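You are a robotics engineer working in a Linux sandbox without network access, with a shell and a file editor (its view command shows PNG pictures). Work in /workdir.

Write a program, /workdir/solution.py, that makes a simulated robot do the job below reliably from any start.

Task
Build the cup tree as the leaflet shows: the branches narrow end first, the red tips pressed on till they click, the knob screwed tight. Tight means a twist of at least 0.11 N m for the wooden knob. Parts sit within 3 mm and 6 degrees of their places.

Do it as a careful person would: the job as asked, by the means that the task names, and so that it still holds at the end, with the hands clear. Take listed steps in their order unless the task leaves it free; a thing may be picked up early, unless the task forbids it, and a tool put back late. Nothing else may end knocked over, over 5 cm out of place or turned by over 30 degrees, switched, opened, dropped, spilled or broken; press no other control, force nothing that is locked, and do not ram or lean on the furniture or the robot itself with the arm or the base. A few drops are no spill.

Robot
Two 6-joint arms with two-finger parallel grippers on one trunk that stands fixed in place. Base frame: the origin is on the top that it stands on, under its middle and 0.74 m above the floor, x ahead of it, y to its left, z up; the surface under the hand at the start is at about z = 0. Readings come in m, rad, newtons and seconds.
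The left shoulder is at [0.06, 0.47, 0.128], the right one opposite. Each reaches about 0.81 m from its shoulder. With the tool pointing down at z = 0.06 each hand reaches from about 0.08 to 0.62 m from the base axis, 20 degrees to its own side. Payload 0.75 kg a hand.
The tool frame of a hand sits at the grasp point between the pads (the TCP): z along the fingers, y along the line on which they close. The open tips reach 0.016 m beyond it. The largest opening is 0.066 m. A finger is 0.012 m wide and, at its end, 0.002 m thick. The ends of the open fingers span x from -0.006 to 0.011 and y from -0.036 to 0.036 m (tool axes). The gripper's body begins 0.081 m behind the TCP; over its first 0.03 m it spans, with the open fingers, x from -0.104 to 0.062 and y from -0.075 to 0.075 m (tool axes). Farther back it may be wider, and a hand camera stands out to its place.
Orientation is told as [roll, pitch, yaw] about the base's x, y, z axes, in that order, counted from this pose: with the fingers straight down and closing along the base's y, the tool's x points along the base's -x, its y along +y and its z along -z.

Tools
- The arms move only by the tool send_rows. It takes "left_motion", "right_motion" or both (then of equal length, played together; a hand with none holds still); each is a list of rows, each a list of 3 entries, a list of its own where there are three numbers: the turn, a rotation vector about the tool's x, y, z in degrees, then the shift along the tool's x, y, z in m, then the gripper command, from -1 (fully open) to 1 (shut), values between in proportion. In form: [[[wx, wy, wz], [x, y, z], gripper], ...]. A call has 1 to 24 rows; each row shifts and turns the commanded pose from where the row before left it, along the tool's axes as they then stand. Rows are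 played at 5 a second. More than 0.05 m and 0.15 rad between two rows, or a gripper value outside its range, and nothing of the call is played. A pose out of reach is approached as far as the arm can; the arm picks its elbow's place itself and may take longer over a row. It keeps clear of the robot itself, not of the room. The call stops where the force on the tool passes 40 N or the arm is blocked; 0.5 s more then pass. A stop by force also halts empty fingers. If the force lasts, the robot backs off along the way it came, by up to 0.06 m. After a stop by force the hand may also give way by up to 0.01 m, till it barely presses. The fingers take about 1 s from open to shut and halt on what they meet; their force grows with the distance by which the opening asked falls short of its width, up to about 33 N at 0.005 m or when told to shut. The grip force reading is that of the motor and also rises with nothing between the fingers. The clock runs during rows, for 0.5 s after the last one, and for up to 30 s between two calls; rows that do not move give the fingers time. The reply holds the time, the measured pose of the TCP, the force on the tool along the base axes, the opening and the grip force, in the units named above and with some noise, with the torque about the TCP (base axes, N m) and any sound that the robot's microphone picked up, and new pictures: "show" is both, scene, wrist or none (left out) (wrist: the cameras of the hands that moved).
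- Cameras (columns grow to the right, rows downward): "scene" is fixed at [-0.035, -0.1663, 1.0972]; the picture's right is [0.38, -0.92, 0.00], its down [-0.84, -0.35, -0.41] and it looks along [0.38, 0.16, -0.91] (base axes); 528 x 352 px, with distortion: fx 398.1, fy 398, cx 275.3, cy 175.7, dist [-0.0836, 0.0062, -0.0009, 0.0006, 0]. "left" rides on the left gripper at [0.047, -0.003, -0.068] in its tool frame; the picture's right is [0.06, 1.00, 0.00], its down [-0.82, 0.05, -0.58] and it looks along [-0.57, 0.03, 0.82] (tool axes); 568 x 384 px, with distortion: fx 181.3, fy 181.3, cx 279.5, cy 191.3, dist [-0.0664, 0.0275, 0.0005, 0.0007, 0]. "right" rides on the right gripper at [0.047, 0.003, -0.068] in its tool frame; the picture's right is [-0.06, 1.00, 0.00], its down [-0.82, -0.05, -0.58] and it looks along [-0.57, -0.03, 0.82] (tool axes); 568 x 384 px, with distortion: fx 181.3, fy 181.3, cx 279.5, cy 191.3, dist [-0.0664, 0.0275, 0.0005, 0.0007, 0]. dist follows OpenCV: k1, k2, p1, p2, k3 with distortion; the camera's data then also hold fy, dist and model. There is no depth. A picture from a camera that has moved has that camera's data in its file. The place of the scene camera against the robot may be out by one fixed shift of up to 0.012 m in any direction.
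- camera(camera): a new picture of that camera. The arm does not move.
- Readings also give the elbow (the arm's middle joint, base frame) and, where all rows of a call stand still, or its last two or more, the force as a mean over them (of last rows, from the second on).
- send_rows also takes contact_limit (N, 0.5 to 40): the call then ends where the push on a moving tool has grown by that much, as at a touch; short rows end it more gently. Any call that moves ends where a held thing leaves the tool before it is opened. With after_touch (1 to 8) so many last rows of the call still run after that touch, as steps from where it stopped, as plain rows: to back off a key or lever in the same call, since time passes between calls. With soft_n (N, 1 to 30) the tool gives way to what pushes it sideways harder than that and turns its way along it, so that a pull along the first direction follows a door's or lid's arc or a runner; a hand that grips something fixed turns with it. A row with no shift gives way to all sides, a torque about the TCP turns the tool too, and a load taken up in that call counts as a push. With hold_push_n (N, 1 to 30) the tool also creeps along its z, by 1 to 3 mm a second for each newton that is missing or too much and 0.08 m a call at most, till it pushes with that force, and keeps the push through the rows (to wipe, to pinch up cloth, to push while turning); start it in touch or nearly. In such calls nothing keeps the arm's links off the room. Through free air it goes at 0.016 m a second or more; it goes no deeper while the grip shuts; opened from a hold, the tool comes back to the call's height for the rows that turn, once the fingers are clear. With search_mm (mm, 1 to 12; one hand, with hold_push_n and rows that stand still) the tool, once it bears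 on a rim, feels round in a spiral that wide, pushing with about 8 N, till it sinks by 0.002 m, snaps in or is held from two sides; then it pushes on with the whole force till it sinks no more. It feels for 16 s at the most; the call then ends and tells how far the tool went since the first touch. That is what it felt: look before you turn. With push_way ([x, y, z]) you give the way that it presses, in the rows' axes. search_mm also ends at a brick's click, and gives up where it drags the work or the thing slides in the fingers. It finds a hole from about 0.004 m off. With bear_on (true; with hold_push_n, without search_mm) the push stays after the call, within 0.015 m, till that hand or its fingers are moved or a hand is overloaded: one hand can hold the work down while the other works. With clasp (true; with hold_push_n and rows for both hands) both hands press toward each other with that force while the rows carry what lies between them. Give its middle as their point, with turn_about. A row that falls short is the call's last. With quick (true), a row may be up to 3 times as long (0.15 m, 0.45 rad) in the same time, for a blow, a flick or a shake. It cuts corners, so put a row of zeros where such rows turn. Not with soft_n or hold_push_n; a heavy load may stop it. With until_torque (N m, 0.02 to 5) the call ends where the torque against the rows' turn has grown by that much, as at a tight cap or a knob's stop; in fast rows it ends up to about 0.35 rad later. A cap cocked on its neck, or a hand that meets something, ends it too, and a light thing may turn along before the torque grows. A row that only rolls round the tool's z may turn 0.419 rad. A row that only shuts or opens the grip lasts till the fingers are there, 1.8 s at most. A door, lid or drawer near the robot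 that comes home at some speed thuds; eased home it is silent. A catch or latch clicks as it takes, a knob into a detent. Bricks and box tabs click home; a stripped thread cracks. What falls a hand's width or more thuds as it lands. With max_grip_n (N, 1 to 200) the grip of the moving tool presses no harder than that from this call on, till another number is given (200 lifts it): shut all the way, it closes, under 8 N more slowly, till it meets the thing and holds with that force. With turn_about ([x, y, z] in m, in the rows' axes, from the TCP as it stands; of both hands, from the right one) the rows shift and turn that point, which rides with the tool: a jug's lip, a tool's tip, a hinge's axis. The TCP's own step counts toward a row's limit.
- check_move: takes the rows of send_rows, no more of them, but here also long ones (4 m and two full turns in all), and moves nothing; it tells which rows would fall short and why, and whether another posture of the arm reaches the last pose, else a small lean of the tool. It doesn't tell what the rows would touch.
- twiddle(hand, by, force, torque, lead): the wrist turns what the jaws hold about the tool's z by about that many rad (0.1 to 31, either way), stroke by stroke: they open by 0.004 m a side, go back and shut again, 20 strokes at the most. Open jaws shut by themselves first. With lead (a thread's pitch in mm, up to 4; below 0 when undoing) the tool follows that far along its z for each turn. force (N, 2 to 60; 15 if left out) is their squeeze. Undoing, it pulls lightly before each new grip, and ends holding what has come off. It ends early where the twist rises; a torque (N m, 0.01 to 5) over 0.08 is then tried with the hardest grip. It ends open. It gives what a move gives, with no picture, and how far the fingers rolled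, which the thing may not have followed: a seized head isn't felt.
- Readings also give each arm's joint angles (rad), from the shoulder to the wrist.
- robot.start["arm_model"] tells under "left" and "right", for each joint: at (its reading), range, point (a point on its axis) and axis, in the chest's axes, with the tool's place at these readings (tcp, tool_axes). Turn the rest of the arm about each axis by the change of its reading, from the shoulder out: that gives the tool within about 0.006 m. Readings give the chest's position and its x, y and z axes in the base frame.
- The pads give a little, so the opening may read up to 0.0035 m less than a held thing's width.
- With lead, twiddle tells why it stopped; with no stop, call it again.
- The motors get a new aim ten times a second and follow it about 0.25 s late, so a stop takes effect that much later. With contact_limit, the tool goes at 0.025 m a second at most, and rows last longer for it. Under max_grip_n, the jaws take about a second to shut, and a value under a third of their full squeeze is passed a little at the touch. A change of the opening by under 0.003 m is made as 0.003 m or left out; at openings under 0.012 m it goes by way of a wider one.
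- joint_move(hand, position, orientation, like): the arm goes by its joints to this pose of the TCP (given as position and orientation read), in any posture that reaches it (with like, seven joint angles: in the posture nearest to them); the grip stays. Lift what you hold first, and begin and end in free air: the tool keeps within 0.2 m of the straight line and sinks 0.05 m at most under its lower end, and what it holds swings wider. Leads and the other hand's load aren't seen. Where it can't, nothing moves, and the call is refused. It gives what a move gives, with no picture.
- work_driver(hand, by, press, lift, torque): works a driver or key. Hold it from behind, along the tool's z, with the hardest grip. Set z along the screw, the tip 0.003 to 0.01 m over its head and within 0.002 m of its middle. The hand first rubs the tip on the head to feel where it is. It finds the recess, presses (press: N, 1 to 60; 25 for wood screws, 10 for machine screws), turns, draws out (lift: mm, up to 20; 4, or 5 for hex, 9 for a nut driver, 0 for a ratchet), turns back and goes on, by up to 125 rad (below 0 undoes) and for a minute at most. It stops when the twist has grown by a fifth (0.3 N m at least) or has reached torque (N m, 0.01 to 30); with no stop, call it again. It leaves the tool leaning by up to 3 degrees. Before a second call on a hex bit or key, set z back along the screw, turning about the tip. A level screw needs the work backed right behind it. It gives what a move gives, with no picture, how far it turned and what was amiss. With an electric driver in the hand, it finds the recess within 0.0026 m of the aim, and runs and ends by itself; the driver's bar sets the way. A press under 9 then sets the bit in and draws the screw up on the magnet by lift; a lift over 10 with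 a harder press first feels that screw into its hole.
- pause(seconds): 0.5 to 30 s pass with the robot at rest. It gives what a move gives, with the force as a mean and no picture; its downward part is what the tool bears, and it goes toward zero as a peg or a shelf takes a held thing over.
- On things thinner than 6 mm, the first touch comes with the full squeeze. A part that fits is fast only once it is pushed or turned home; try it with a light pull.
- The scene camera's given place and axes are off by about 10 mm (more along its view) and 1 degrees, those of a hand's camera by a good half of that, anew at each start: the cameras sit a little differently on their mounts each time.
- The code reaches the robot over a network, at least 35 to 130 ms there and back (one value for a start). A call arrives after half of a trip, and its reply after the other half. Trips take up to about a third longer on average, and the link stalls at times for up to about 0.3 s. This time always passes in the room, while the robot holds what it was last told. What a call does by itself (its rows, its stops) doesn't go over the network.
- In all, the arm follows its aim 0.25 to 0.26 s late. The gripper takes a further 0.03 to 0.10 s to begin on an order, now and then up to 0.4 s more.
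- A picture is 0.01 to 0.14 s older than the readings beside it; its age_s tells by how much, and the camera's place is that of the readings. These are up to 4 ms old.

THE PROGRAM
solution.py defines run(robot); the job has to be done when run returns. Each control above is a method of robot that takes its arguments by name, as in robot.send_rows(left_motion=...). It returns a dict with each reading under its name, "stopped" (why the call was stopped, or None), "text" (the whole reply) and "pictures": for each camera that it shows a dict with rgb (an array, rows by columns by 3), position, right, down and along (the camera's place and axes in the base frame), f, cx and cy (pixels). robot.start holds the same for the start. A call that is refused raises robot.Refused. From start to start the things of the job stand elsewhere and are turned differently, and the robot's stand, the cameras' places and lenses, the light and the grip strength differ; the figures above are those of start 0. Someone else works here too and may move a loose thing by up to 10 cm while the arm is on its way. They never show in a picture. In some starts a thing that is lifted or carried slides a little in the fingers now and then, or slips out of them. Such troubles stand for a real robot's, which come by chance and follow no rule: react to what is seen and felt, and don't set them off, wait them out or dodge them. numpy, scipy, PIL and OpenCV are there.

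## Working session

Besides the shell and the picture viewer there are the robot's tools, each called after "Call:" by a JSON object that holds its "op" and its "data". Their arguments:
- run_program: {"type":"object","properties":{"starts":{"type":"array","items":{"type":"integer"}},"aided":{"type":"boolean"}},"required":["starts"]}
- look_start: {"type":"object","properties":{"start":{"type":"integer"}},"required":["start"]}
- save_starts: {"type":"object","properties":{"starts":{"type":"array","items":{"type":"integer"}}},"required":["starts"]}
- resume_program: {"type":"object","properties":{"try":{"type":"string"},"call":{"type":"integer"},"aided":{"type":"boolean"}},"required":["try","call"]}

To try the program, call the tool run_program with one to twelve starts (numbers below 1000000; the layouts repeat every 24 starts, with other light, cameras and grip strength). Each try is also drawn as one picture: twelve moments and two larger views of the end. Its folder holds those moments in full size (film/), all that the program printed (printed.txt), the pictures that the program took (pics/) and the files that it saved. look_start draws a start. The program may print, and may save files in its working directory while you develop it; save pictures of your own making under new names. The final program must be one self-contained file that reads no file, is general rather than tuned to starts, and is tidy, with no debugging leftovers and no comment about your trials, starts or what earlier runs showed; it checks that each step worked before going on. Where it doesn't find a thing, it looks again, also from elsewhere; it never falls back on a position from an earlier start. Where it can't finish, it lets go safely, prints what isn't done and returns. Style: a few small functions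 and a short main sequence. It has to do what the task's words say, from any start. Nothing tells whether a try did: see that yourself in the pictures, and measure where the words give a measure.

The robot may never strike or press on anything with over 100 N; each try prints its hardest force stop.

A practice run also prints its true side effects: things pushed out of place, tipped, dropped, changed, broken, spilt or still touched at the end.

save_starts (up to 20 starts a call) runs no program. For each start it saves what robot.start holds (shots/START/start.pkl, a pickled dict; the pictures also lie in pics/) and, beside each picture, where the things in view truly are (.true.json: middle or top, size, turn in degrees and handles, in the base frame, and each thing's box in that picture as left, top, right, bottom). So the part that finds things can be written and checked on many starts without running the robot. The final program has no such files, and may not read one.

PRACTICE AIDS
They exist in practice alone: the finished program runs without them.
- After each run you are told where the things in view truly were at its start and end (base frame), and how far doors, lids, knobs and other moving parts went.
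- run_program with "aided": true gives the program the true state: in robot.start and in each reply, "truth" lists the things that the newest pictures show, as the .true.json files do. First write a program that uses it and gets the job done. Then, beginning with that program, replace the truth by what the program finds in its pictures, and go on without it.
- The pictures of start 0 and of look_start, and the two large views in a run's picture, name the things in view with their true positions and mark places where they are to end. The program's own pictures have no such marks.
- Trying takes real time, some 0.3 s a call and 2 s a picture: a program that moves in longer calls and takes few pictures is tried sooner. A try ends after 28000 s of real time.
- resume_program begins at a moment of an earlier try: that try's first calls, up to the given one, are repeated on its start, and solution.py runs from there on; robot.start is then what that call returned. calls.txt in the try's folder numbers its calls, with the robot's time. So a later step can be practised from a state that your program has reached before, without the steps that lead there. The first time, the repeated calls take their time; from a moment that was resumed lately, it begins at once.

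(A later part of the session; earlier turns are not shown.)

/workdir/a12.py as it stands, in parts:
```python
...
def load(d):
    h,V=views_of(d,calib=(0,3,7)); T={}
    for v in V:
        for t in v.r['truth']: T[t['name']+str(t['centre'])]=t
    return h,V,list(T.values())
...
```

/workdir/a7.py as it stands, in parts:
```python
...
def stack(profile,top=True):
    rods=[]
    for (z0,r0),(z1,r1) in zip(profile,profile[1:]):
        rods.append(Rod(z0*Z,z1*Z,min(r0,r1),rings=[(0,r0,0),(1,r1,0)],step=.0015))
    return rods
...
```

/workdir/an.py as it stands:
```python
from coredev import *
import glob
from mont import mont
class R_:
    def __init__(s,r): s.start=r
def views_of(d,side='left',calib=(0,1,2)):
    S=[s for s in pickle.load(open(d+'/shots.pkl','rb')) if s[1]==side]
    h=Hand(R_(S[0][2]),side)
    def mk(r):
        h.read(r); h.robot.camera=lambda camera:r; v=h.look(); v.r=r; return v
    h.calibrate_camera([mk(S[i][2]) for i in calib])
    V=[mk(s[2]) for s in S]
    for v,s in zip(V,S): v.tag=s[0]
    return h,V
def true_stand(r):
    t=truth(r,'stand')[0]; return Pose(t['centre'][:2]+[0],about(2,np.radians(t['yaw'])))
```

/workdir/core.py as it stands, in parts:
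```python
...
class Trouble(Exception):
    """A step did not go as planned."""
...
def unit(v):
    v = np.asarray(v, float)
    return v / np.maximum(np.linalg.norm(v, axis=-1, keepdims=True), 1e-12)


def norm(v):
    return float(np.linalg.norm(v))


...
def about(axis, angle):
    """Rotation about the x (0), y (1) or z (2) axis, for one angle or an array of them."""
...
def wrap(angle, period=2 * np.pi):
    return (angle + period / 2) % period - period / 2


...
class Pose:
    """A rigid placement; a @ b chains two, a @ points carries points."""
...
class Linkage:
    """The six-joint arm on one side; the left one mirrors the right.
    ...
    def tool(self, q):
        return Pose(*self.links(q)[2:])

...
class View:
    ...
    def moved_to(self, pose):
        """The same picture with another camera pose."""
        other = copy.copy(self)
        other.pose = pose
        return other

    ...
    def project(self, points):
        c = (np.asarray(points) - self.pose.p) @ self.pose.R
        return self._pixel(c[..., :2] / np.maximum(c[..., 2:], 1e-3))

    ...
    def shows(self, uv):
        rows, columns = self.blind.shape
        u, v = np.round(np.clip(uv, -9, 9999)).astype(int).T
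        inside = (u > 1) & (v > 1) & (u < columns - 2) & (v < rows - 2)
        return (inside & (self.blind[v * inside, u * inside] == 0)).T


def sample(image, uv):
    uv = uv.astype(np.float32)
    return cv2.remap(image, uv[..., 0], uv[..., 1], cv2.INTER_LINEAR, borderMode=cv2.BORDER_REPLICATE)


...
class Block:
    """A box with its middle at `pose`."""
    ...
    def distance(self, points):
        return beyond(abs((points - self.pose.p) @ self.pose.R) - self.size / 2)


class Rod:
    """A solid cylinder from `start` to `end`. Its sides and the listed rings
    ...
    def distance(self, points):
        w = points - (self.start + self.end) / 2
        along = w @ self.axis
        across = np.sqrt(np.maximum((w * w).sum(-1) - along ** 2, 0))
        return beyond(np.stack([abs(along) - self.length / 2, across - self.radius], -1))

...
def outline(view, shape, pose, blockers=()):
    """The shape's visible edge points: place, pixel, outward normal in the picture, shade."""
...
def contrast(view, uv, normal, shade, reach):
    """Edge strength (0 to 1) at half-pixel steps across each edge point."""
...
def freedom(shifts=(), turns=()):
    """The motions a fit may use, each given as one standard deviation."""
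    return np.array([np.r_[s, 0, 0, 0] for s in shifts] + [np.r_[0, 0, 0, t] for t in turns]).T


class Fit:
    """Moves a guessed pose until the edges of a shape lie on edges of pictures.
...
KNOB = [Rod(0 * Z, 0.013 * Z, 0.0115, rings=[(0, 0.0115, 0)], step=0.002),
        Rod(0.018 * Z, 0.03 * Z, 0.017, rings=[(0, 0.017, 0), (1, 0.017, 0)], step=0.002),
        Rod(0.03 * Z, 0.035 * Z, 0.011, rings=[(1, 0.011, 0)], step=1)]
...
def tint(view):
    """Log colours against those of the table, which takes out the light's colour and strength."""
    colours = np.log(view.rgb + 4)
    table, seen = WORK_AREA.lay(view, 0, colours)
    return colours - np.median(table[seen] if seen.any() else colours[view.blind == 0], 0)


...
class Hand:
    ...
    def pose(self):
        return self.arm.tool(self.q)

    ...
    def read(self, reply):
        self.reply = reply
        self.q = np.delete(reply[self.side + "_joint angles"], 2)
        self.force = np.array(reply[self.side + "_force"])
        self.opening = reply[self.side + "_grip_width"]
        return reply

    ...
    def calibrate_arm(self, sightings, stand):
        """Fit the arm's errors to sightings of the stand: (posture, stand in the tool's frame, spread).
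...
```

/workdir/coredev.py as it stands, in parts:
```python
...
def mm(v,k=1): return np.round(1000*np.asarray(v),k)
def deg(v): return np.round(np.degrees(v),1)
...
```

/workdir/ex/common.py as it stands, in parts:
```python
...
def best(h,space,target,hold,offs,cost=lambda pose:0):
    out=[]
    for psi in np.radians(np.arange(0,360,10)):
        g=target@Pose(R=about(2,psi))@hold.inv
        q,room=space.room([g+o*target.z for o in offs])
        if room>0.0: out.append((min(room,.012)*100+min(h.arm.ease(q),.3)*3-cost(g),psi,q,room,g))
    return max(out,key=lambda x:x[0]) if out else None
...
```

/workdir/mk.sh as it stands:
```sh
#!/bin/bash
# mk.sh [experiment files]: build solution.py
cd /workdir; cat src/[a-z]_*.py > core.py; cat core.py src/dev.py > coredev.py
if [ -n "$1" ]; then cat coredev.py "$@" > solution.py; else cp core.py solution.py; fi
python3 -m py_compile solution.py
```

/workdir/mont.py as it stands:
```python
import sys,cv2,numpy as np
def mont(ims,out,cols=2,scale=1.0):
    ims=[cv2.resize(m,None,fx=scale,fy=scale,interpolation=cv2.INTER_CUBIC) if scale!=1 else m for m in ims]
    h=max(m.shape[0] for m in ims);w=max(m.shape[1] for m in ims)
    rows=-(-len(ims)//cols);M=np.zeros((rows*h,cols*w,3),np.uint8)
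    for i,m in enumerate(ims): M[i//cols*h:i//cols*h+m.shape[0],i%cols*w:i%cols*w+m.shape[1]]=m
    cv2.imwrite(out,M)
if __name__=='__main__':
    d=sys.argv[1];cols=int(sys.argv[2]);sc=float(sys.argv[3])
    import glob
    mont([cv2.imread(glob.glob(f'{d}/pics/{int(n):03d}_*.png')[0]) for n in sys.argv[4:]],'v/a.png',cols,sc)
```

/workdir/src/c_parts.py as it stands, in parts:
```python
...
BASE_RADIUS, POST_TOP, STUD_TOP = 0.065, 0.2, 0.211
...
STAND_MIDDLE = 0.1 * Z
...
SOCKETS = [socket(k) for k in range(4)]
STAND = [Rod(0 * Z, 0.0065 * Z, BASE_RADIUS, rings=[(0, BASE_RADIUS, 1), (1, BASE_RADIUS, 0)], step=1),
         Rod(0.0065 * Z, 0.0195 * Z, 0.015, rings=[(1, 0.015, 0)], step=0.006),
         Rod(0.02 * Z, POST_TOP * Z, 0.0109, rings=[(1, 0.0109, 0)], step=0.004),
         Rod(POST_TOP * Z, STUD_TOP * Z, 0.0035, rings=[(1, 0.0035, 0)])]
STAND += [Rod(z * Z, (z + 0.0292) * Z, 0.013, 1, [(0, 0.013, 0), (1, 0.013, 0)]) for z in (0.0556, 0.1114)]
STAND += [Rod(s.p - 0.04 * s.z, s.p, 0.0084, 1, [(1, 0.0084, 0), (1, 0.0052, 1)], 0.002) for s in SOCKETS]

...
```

```bash
cd /workdir && cat > src/d_find.py <<'E'


# ------------------------------------------------------------ finding things

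class Chart:
    """A square patch of the table, as pictures show it from above."""

    def __init__(self, middle, half, cell):
        steps = np.arange(-half, half + cell / 2, cell)
        self.cell = cell
        self.points = np.stack(np.meshgrid(middle[0] + steps, middle[1] + steps, [0.0]), -1)[:, :, 0]

    def lay(self, view, image, height):
        """An image of this view laid on the plane at this height; NaN where the view doesn't show it."""
        points = self.points + height * Z
        uv = view.project(points)
        seen = view.shows(uv) & (unit(view.pose.p - points)[..., 2] > 0.35)
        return np.where(seen[..., None], sample(image, uv), np.nan)

    def colours(self, views, height):
        """The median tint of each cell, which keeps only what lies at about this height."""
        laid = np.sort([self.lay(view, tint(view), height) for view in views], 0)
        count = np.isfinite(laid).sum(0, keepdims=True)
        return (np.take_along_axis(laid, (count - 1) // 2, 0) + np.take_along_axis(laid, count // 2, 0))[0] / 2

    def match(self, image, inside, around, yaw=0.0):
        """At each cell, the image's mean inside one shape less its mean in the rest of another."""
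        steps = self.cell * np.arange(-int(0.23 / self.cell), int(0.23 / self.cell) + 1)
        offsets = np.stack(np.meshgrid(steps, steps, [0.0]), -1)[:, :, 0] @ about(2, yaw)
        inner, outer = (np.clip(0.5 - shape.distance(offsets) / self.cell, 0, 1) for shape in (inside, around))
        outer *= 1 - inner
        return cv2.filter2D(np.nan_to_num(image), -1, inner / inner.sum() - outer / outer.sum())

    def find(self, image, inside, around, least, apart, yaws=(0.0,)):
        """The poses on the table where the match is best, best first and some way apart."""
        scores = np.array([self.match(image, inside, around, yaw) for yaw in yaws])
        found = []
        while scores.max() > least and len(found) < 8:
            k, row, column = np.unravel_index(np.argmax(scores), scores.shape)
            found.append(Pose(self.points[row, column], about(2, yaws[k])))
            found[-1].score = scores.max()
            scores[:, np.linalg.norm(self.points - found[-1].p, axis=2) < apart] = least
        return found


WORK_AREA = Chart((0.25, 0.15), 0.3, 0.005)
TABLE = Chart((0.3, -0.05), 0.65, 0.003)


def tint(view):
    """Log colours against those of the table, which takes out the light's colour and strength."""
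    colours = np.log(view.rgb + 4)
    table = WORK_AREA.lay(view, colours, 0).reshape(-1, 3)
    return colours - np.nanmedian(table if np.isfinite(table).any() else colours[view.blind == 0], 0)


def redness(colours):
    red, green, blue = np.moveaxis(colours, -1, 0)
    return np.clip((red - green - 2 * np.maximum(green - blue - 0.1, 0)) / 0.7, 0, 1)


def woodiness(colours):
    red, green, blue = np.moveaxis(colours, -1, 0)
    return np.clip(np.minimum(red - green, green - blue) / 0.22, 0, 1)


def darkness(colours):
    return np.clip(-colours[..., 1] / 0.6, 0, 1)


def whiteness(colours):
    return np.clip(colours[..., 2] / 0.5, 0, 1)


def disc(radius):
    return Rod(-Z, Z, radius)


def bar(length, width, x=0.0):
    return Block(Pose(x * X), [length, width, 1])


def spot_stand(views, chart):
    """The stand's rough place, from pictures whose poses may be some degrees off."""
    size = int(0.05 / chart.cell) | 1
    total = 0
    for view in views:
        score = chart.match(darkness(chart.colours([view], 0.005)), disc(BASE_RADIUS), disc(BASE_RADIUS + 0.02))
        total = total + cv2.blur(cv2.dilate(np.maximum(score - 0.2, 0), np.ones((size, size))), (size, size))
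    total[np.min([thing.distance(chart.points) for thing in ROBOT], 0) < 0.05] = 0
    return Pose(chart.points[np.unravel_index(np.argmax(total), total.shape)]) if total.max() > 0.15 else None


def spot_tips(views, chart):
    return chart.find(redness(chart.colours(views, 0.012)), disc(0.009), disc(0.022), 0.15, 0.016)


def spot_knobs(views, chart):
    return chart.find(woodiness(chart.colours(views, 0.024)), disc(0.016), disc(0.034), 0.15, 0.04)


def spot_holders(views, chart):
    return chart.find(woodiness(chart.colours(views, 0.022)), bar(0.182, 0.048), bar(0.21, 0.076), 0.15, 0.1,
                      np.radians(np.arange(-90, 90, 3)))


def spot_leaflets(views, chart):
    """Poses of the leaflets that stand on the table: the middle of the front edge, x pointing behind."""
    white = np.nan_to_num(whiteness(chart.colours(views, 0)), nan=0.3)
    return chart.find(white, bar(0.018, 0.42, 0.009), bar(0.036, 0.47), 0.15, 0.2, np.radians(np.arange(-40, 41, 2)))
E
cat >> src/c_parts.py <<'E'


# The robot's own camera pole and the feet of its arms.
ROBOT = [Block(Pose([-0.15, 0, 0.6]), [0.36, 0.07, 1.2]), Rod(0 * Z, 0.06 * Z, 0.05)]
ROBOT += [Rod([0.06, y, 0], [0.06, y, z], radius) for y in (-0.47, 0.47) for z, radius in ((0.025, 0.105), (0.16, 0.06))]
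E
./mk.sh
cat > a15.py <<'E'
from an import *
import time
D=pickle.load(open('v/D.pkl','rb'))
for d,(h,V,T) in D.items():
    def near(p,n):
        c=[np.array(t['centre'][:2])-(about(2,np.radians(t['yaw']+90))@[.0965,0,0])[:2]*(n=='leaflet') for t in T if n in t['name']]
        return int(1000*min([norm(p.p[:2]-x) for x in c]+[.999]))
    t0=time.time(); s=spot_stand([v.moved_to(v.raw) for v in V[:5]],Chart((.3,.05),.45,.005)); print(d,'stand',near(s,'stand'),round(time.time()-t0,1))
    for n,f in (('red tip',spot_tips),('knob',spot_knobs),('branch holder',spot_holders),('leaflet',spot_leaflets)):
        t0=time.time(); P=f(V,TABLE); print('   ',n[-6:],[(round(float(p.score),2),near(p,n))+((*np.round(p.p[:2],2).tolist(),) if near(p,n)>25 else ()) for p in P[:6 if 'tip' in n else 3]],round(time.time()-t0,1))
E
python3 a15.py
```

```text
runs/018_start10 stand 16 0.1
    ed tip [(0.81, 9), (0.77, 8), (0.75, 7), (0.73, 10), (0.42, 303, 0.51, 0.15), (0.39, 381, 0.6, 0.16)] 0.4
    knob [(0.78, 10), (0.64, 210, 0.48, -0.23), (0.59, 604, 0.47, -0.66)] 0.3
    holder [(0.74, 7), (0.55, 566, 0.3, -0.27), (0.54, 629, 0.48, -0.28)] 0.9
    eaflet [(0.8, 10), (0.79, 846, 0.54, -0.56), (0.62, 999, 0.24, -0.7)] 0.7
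runs/018_start13 stand 20 0.1
    ed tip [(0.83, 15), (0.76, 14), (0.71, 17), (0.65, 17), (0.47, 202, 0.62, 0.12), (0.37, 430, -0.2, 0.15)] 0.3
    knob [(0.79, 12), (0.65, 372, 0.44, -0.23), (0.61, 482, 0.44, -0.34)] 0.3
    holder [(0.79, 12), (0.54, 531, 0.44, -0.29), (0.47, 460, 0.26, -0.26)] 0.9
    eaflet [(0.81, 14), (0.74, 25), (0.61, 326, 0.19, -0.7)] 0.7
runs/018_start14 stand 13 0.1
    ed tip [(0.84, 5), (0.83, 3), (0.77, 3), (0.72, 6), (0.46, 240, 0.51, 0.1), (0.38, 243, 0.58, 0.03)] 0.3
    knob [(0.84, 4), (0.66, 402, 0.47, -0.23), (0.64, 515, 0.46, -0.35)] 0.3
    holder [(0.81, 5), (0.55, 555, 0.46, -0.29), (0.41, 526, 0.29, -0.27)] 0.9
    eaflet [(0.81, 2), (0.51, 808, 0.53, -0.57), (0.47, 985, 0.21, -0.7)] 0.7
runs/018_start15 stand 14 0.1
    ed tip [(0.75, 0), (0.73, 3), (0.72, 2), (0.71, 2), (0.37, 403, -0.33, 0.04), (0.29, 426, 0.52, 0.4)] 0.3
    knob [(0.64, 7), (0.52, 135, 0.47, -0.23), (0.52, 229, 0.47, -0.34)] 0.3
    holder [(0.72, 2), (0.58, 620, 0.47, -0.29), (0.46, 572, 0.3, -0.27)] 0.9
    eaflet [(0.79, 5), (0.73, 810, 0.54, -0.56), (0.59, 983, 0.22, -0.7)] 0.7
runs/018_start16 stand 19 0.1
    ed tip [(0.81, 9), (0.8, 8), (0.78, 9), (0.71, 13), (0.34, 183, 0.51, 0.27), (0.29, 269, 0.61, 0.26)] 0.3
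    knob [(0.79, 11), (0.66, 732, 0.48, -0.57), (0.66, 291, 0.48, -0.13)] 0.3
    holder [(0.76, 6), (0.59, 999, 0.49, -0.66), (0.53, 616, 0.48, -0.19)] 0.9
    eaflet [(0.81, 3), (0.47, 630, -0.08, -0.31), (0.45, 204, 0.53, 0.6)] 0.7
runs/018_start18 stand 10 0.1
    ed tip [(0.84, 5), (0.82, 4), (0.75, 5), (0.73, 9), (0.37, 378, -0.15, 0.17), (0.36, 69, 0.5, 0.1)] 0.3
    knob [(0.82, 7), (0.65, 294, 0.46, -0.18), (0.63, 406, 0.46, -0.29)] 0.3
    holder [(0.74, 4), (0.69, 999, 0.46, -0.7), (0.55, 639, 0.47, -0.25)] 0.9
    eaflet [(0.75, 3), (0.72, 733, 0.53, -0.5), (0.43, 793, -0.12, -0.29)] 0.7
runs/018_start19 stand 25 0.1
    ed tip [(0.81, 2), (0.79, 8), (0.69, 9), (0.68, 11), (0.29, 519, -0.21, 0.41), (0.29, 548, -0.24, 0.43)] 0.3
    knob [(0.78, 8), (0.65, 300, 0.48, -0.18), (0.59, 407, 0.48, -0.29)] 0.3
    holder [(0.78, 6), (0.68, 999, 0.5, -0.7), (0.58, 648, 0.48, -0.24)] 0.9
    eaflet [(0.83, 11), (0.74, 712, 0.56, -0.5), (0.64, 913, 0.57, -0.7)] 0.7
runs/018_start22 stand 19 0.1
    ed tip [(0.82, 11), (0.8, 10), (0.75, 10), (0.72, 11), (0.3, 200, 0.6, -0.01), (0.28, 119, 0.51, 0.37)] 0.3
    knob [(0.79, 8), (0.64, 673, 0.45, -0.58), (0.63, 255, 0.46, -0.14)] 0.3
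    holder [(0.72, 10), (0.64, 999, 0.45, -0.66), (0.56, 573, 0.28, -0.17)] 0.9
    eaflet [(0.86, 12), (0.81, 18), (0.67, 235, 0.52, -0.68)] 0.7
runs/018_start23 stand 4 0.1
    ed tip [(0.79, 2), (0.75, 10), (0.69, 12), (0.67, 14), (0.58, 166, 0.65, 0.02), (0.42, 233, 0.71, -0.02)] 0.3
    knob [(0.78, 10), (0.65, 230, 0.48, -0.22), (0.63, 642, 0.49, -0.66)] 0.3
    holder [(0.76, 3), (0.57, 545, 0.48, -0.28), (0.4, 498, 0.31, -0.26)] 0.9
    eaflet [(0.86, 999, 0.55, 0.14), (0.66, 999, 0.56, -0.55), (0.52, 999, 0.24, -0.7)] 0.7
runs/018_start3 stand 4 0.1
    ed tip [(0.81, 4), (0.78, 4), (0.74, 7), (0.7, 6), (0.53, 177, 0.56, 0.05), (0.33, 518, 0.86, -0.27)] 0.3
    knob [(0.66, 10), (0.61, 115, 0.42, -0.23), (0.59, 210, 0.43, -0.34)] 0.3
    holder [(0.68, 2), (0.61, 619, 0.42, -0.28), (0.52, 588, 0.25, -0.26)] 0.9
    eaflet [(0.82, 4), (0.79, 12), (0.57, 336, 0.18, -0.7)] 0.7
```

```bash
cd /workdir && python3 - <<'E'
s=open('src/d_find.py').read()
s=s.replace("""    return np.clip(np.minimum(red - green, green - blue) / 0.22, 0, 1)
""","""    return np.clip(np.min([red - green, green - blue, 0.72 - (red - green)], 0) / 0.22, 0, 1)
""")
s=s.replace("""    return np.clip(colours[..., 2] / 0.5, 0, 1)
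""","""    red, green, blue = np.moveaxis(colours, -1, 0)
    return np.clip((blue + 3 * (blue - green)) / 0.7, 0, 1)
""")
s+='''

def support(views, shape, pose, blockers=()):
    """How strongly the pictures show edges along the shape's outline, from 0 to 1."""
    strengths = [np.zeros(1)]
    for view in views:
        _, uv, normal, shade = outline(view, shape, pose, blockers)
        if len(uv):
            strengths.append(contrast(view, uv, normal, shade, 1).max(1))
    return np.concatenate(strengths).mean()


def best_yaw(views, shape, pose, yaws):
    """The upright pose, turned by one of these angles, that the pictures support best."""
    return max((pose @ Pose(R=about(2, yaw)) for yaw in yaws), key=lambda turned: support(views, shape, turned))


def calibrate(hand, views, rough):
    """Correct the hand's arm and these views of its camera by the stand in them. Returns the stand's pose."""
    stand = None
    for shape in (ROUND_STAND, ROUND_STAND, STAND):
        sightings = []
        for view in views:
            guess = stand or spot_stand([view], Chart(rough.p, 0.14, 0.005))
            if guess is None:
                continue
            shift, tilt = (0.004, 0.015) if stand else (0.01, 0.04)
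            free = freedom(shift * np.eye(3), [tilt * X, tilt * Y, 0.05 * Z])
            fit = Fit([(view, shape, ())], guess, guess @ STAND_MIDDLE, free, search=(10, 4) if stand else (24, 10, 5))
            if fit.match > 0.5 and fit.count > 60:
                sightings.append((view.q, view.tool.inv @ fit.pose, fit.spread + (shape is not STAND) * ANY_YAW))
        if len(sightings) < 4:
            raise Trouble("the stand does not show in enough pictures")
        stand = hand.calibrate_arm(sightings, stand or rough)
        for view in views:
            view.tool = hand.arm.tool(view.q)
            view.pose = view.tool @ hand.camera
        if shape is not STAND:
            stand = best_yaw(views, STAND[-4:], stand, np.radians(np.arange(0, 180, 4)))
    print(len(sightings), end=' ')
    return stand
'''
s=s.replace('WORK_AREA = Chart','ANY_YAW = np.diag([0, 0, 0, 0, 0, 9.0])\nWORK_AREA = Chart')
open('src/d_find.py','w').write(s)
s=open('src/c_parts.py').read()
s=s.replace("STAND = [Rod(0 * Z, 0.0065","ROUND_STAND = [Rod(0 * Z, 0.0065").replace("\n         Rod(0.0065","\n               Rod(0.0065").replace("\n         Rod(0.02 *","\n               Rod(0.02 *").replace("\n         Rod(POST_TOP","\n               Rod(POST_TOP")
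s=s.replace("STAND += [Rod(z * Z","ROUND_STAND += [Rod(z * Z").replace("STAND += [Rod(s.p -","STAND = ROUND_STAND + [Rod(s.p -")
open('src/c_parts.py','w').write(s)
E
./mk.sh; python3 a15.py | grep -v "ed tip\|stand" | cut -c1-110
cat > a16.py <<'E'
from an import *
import time
D=pickle.load(open('v/D.pkl','rb'))
for d,(h,V,T) in D.items():
    old=h.arm.offsets.copy(); h.arm=Linkage('left')
    for v in V: v.pose=v.raw; v.tool=h.arm.tool(v.q)
    t=[t for t in T if 'stand' in t['name']][0]
    t0=time.time(); s=spot_stand(V[:5],Chart((.3,.05),.45,.005)); S=calibrate(h,V,s)
    print(d,mm(S.p[:2]-t['centre'][:2]),deg(wrap(np.arctan2(S.R[1,0],S.R[0,0])-np.radians(t['yaw']),np.pi)),mm(h.arm.offsets-old,0),round(time.time()-t0,1))
E
python3 a16.py
```

```text
    knob [(0.78, 10), (0.57, 604, 0.47, -0.66), (0.54, 550, 0.56, 0.43)] 0.3
    holder [(0.74, 7), (0.55, 566, 0.3, -0.27), (0.46, 629, 0.48, -0.28)] 0.9
    eaflet [(0.8, 10), (0.78, 840, 0.54, -0.56), (0.64, 999, 0.23, -0.7)] 0.7
    knob [(0.79, 12), (0.57, 372, 0.44, -0.23), (0.55, 486, 0.44, -0.34)] 0.3
    holder [(0.79, 12), (0.47, 460, 0.26, -0.26), (0.45, 531, 0.44, -0.29)] 0.9
    eaflet [(0.81, 14), (0.71, 22), (0.6, 326, 0.19, -0.7)] 0.7
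    knob [(0.84, 4), (0.61, 281, 0.61, 0.37), (0.61, 402, 0.47, -0.23)] 0.3
    holder [(0.81, 5), (0.48, 555, 0.46, -0.29), (0.41, 526, 0.29, -0.27)] 0.9
    eaflet [(0.83, 2), (0.63, 805, 0.53, -0.57), (0.53, 985, 0.21, -0.7)] 0.7
    knob [(0.64, 7), (0.49, 563, 0.47, -0.68), (0.47, 232, 0.47, -0.34)] 0.3
    holder [(0.72, 2), (0.51, 620, 0.47, -0.29), (0.46, 572, 0.3, -0.27)] 0.9
    eaflet [(0.78, 5), (0.71, 806, 0.53, -0.56), (0.6, 983, 0.22, -0.7)] 0.7
    knob [(0.79, 11), (0.65, 732, 0.48, -0.57), (0.63, 397, 0.48, -0.23)] 0.3
    holder [(0.76, 6), (0.58, 999, 0.49, -0.66), (0.48, 616, 0.48, -0.19)] 0.9
    eaflet [(0.83, 3), (0.5, 23), (0.48, 204, 0.53, 0.6)] 0.7
    knob [(0.82, 7), (0.56, 294, 0.46, -0.18), (0.55, 730, 0.46, -0.62)] 0.3
    holder [(0.74, 4), (0.64, 999, 0.46, -0.7), (0.43, 639, 0.47, -0.25)] 0.9
    eaflet [(0.76, 3), (0.73, 733, 0.53, -0.5), (0.49, 807, -0.12, -0.3)] 0.7
    knob [(0.78, 8), (0.54, 297, 0.48, -0.17), (0.54, 734, 0.49, -0.62)] 0.3
    holder [(0.78, 6), (0.6, 999, 0.5, -0.7), (0.48, 648, 0.48, -0.24)] 0.9
    eaflet [(0.82, 11), (0.71, 712, 0.56, -0.5), (0.61, 913, 0.57, -0.7)] 0.7
    knob [(0.79, 8), (0.6, 670, 0.45, -0.58), (0.55, 359, 0.46, -0.25)] 0.3
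    holder [(0.72, 10), (0.59, 999, 0.45, -0.66), (0.56, 573, 0.28, -0.17)] 0.9
    eaflet [(0.86, 10), (0.82, 18), (0.69, 223, 0.52, -0.67)] 0.7
    knob [(0.78, 10), (0.63, 642, 0.49, -0.66), (0.58, 230, 0.48, -0.22)] 0.3
    holder [(0.76, 3), (0.5, 545, 0.48, -0.28), (0.4, 498, 0.31, -0.26)] 1.0
    eaflet [(0.85, 999, 0.55, 0.14), (0.75, 999, 0.56, -0.55), (0.57, 999, 0.24, -0.7)] 0.8
    knob [(0.66, 10), (0.56, 210, 0.43, -0.34), (0.56, 519, 0.43, -0.66)] 0.3
    holder [(0.68, 2), (0.52, 619, 0.42, -0.28), (0.52, 588, 0.25, -0.26)] 0.9
    eaflet [(0.82, 4), (0.77, 12), (0.58, 336, 0.18, -0.7)] 0.8
11 runs/018_start10 [ 7.3 -1.2] 0.0 [-0. -1.  0.  1.  0. -9.] 4.5
11 runs/018_start13 [13.5  5.1] 0.5 [-0. -0. -1.  2. -0.  2.] 4.7
11 runs/018_start14 [-4.6 -2.6] -0.1 [ 0. -0. -2. -1.  4. -3.] 4.4
11 runs/018_start15 [ 1.9 -2. ] -1.2 [ -0.   2.   2.  -1.  -2. -12.] 4.4
7 runs/018_start16 [2.3 5.9] 1.0 [-0. -1. -0.  1. -0.  0.] 3.7
10 runs/018_start18 [-3.8  2.3] -0.7 [ 0. -2.  1. -0. -1. -0.] 4.3
10 runs/018_start19 [-1.5  4.2] 0.7 [ -0.  -2.   1.   1.  -0. -15.] 4.3
10 runs/018_start22 [-9.2 -4.6] -0.7 [ 0. -3.  2. -1.  0. -8.] 4.6
9 runs/018_start23 [4.  1.8] 0.3 [  0.  -1.  -1.   2.   1. -14.] 4.4
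10 runs/018_start3 [2.3 0.9] -0.4 [-0. -2.  0.  1. -0. -7.] 4.2
```

```bash
cd /workdir && cat > a17.py <<'E'
from an import *
D=pickle.load(open('v/D.pkl','rb'))
for d,(h,V,T) in D.items():
    P=spot_knobs(V,TABLE); o=[]
    for p in P[:4]:
        c=Chart(p.p,.006,.003).colours(V,.024).reshape(-1,3).mean(0)
        f=Fit([(v,KNOB,()) for v in V],p,p.p,freedom([.004*X,.004*Y]),search=(5,))
        o.append(f'{p.score:.2f} [{c[1]:.1f} {c[0]-c[1]:.2f} {c[1]-c[2]:.2f}] m{f.match:.2f}')
    print(d[-7:],' | '.join(o))
E
python3 a17.py
```

```text
start10 0.78 [0.0 0.31 0.29] m0.65 | 0.57 [-0.2 0.42 0.39] m0.48 | 0.54 [-0.1 0.32 0.25] m0.42 | 0.53 [-0.1 0.55 0.48] m0.40
start13 0.79 [0.2 0.30 0.28] m0.55 | 0.57 [-0.0 0.55 0.48] m0.34 | 0.55 [-0.0 0.52 0.41] m0.32 | 0.50 [-0.2 0.43 0.30] m0.36
start14 0.84 [0.1 0.31 0.31] m0.67 | 0.61 [-0.1 0.31 0.26] m0.37 | 0.61 [-0.1 0.52 0.51] m0.46 | 0.61 [-0.3 0.45 0.36] m0.42
start15 0.64 [0.1 0.32 0.30] m0.53 | 0.49 [-0.2 0.49 0.25] m0.33 | 0.47 [-0.1 0.47 0.29] m0.30 | 0.47 [-0.2 0.42 0.31] m0.27
start16 0.79 [0.1 0.29 0.31] m0.68 | 0.65 [-0.9 0.47 0.40] m0.47 | 0.63 [-0.4 0.49 0.44] m0.40 | 0.58 [-0.3 0.54 0.57] m0.44
start18 0.82 [0.0 0.30 0.29] m0.59 | 0.56 [-0.2 0.56 0.45] m0.36 | 0.55 [-0.5 0.49 0.39] m0.43 | 0.51 [-0.1 0.54 0.44] m0.40
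start19 0.78 [0.1 0.32 0.29] m0.56 | 0.54 [-0.2 0.57 0.47] m0.36 | 0.54 [-0.4 0.48 0.35] m0.38 | 0.51 [-0.0 0.55 0.42] m0.37
start22 0.79 [0.0 0.31 0.30] m0.61 | 0.60 [-0.3 0.49 0.42] m0.42 | 0.55 [-0.1 0.48 0.42] m0.36 | 0.49 [-0.2 0.53 0.44] m0.38
start23 0.78 [0.1 0.29 0.27] m0.60 | 0.63 [-0.4 0.42 0.39] m0.45 | 0.58 [-0.1 0.56 0.56] m0.42 | 0.56 [-0.1 0.53 0.46] m0.41
_start3 0.66 [-0.0 0.30 0.29] m0.61 | 0.56 [-0.0 0.49 0.39] m0.39 | 0.56 [-0.4 0.45 0.36] m0.46 | 0.55 [-0.1 0.53 0.45] m0.39
```

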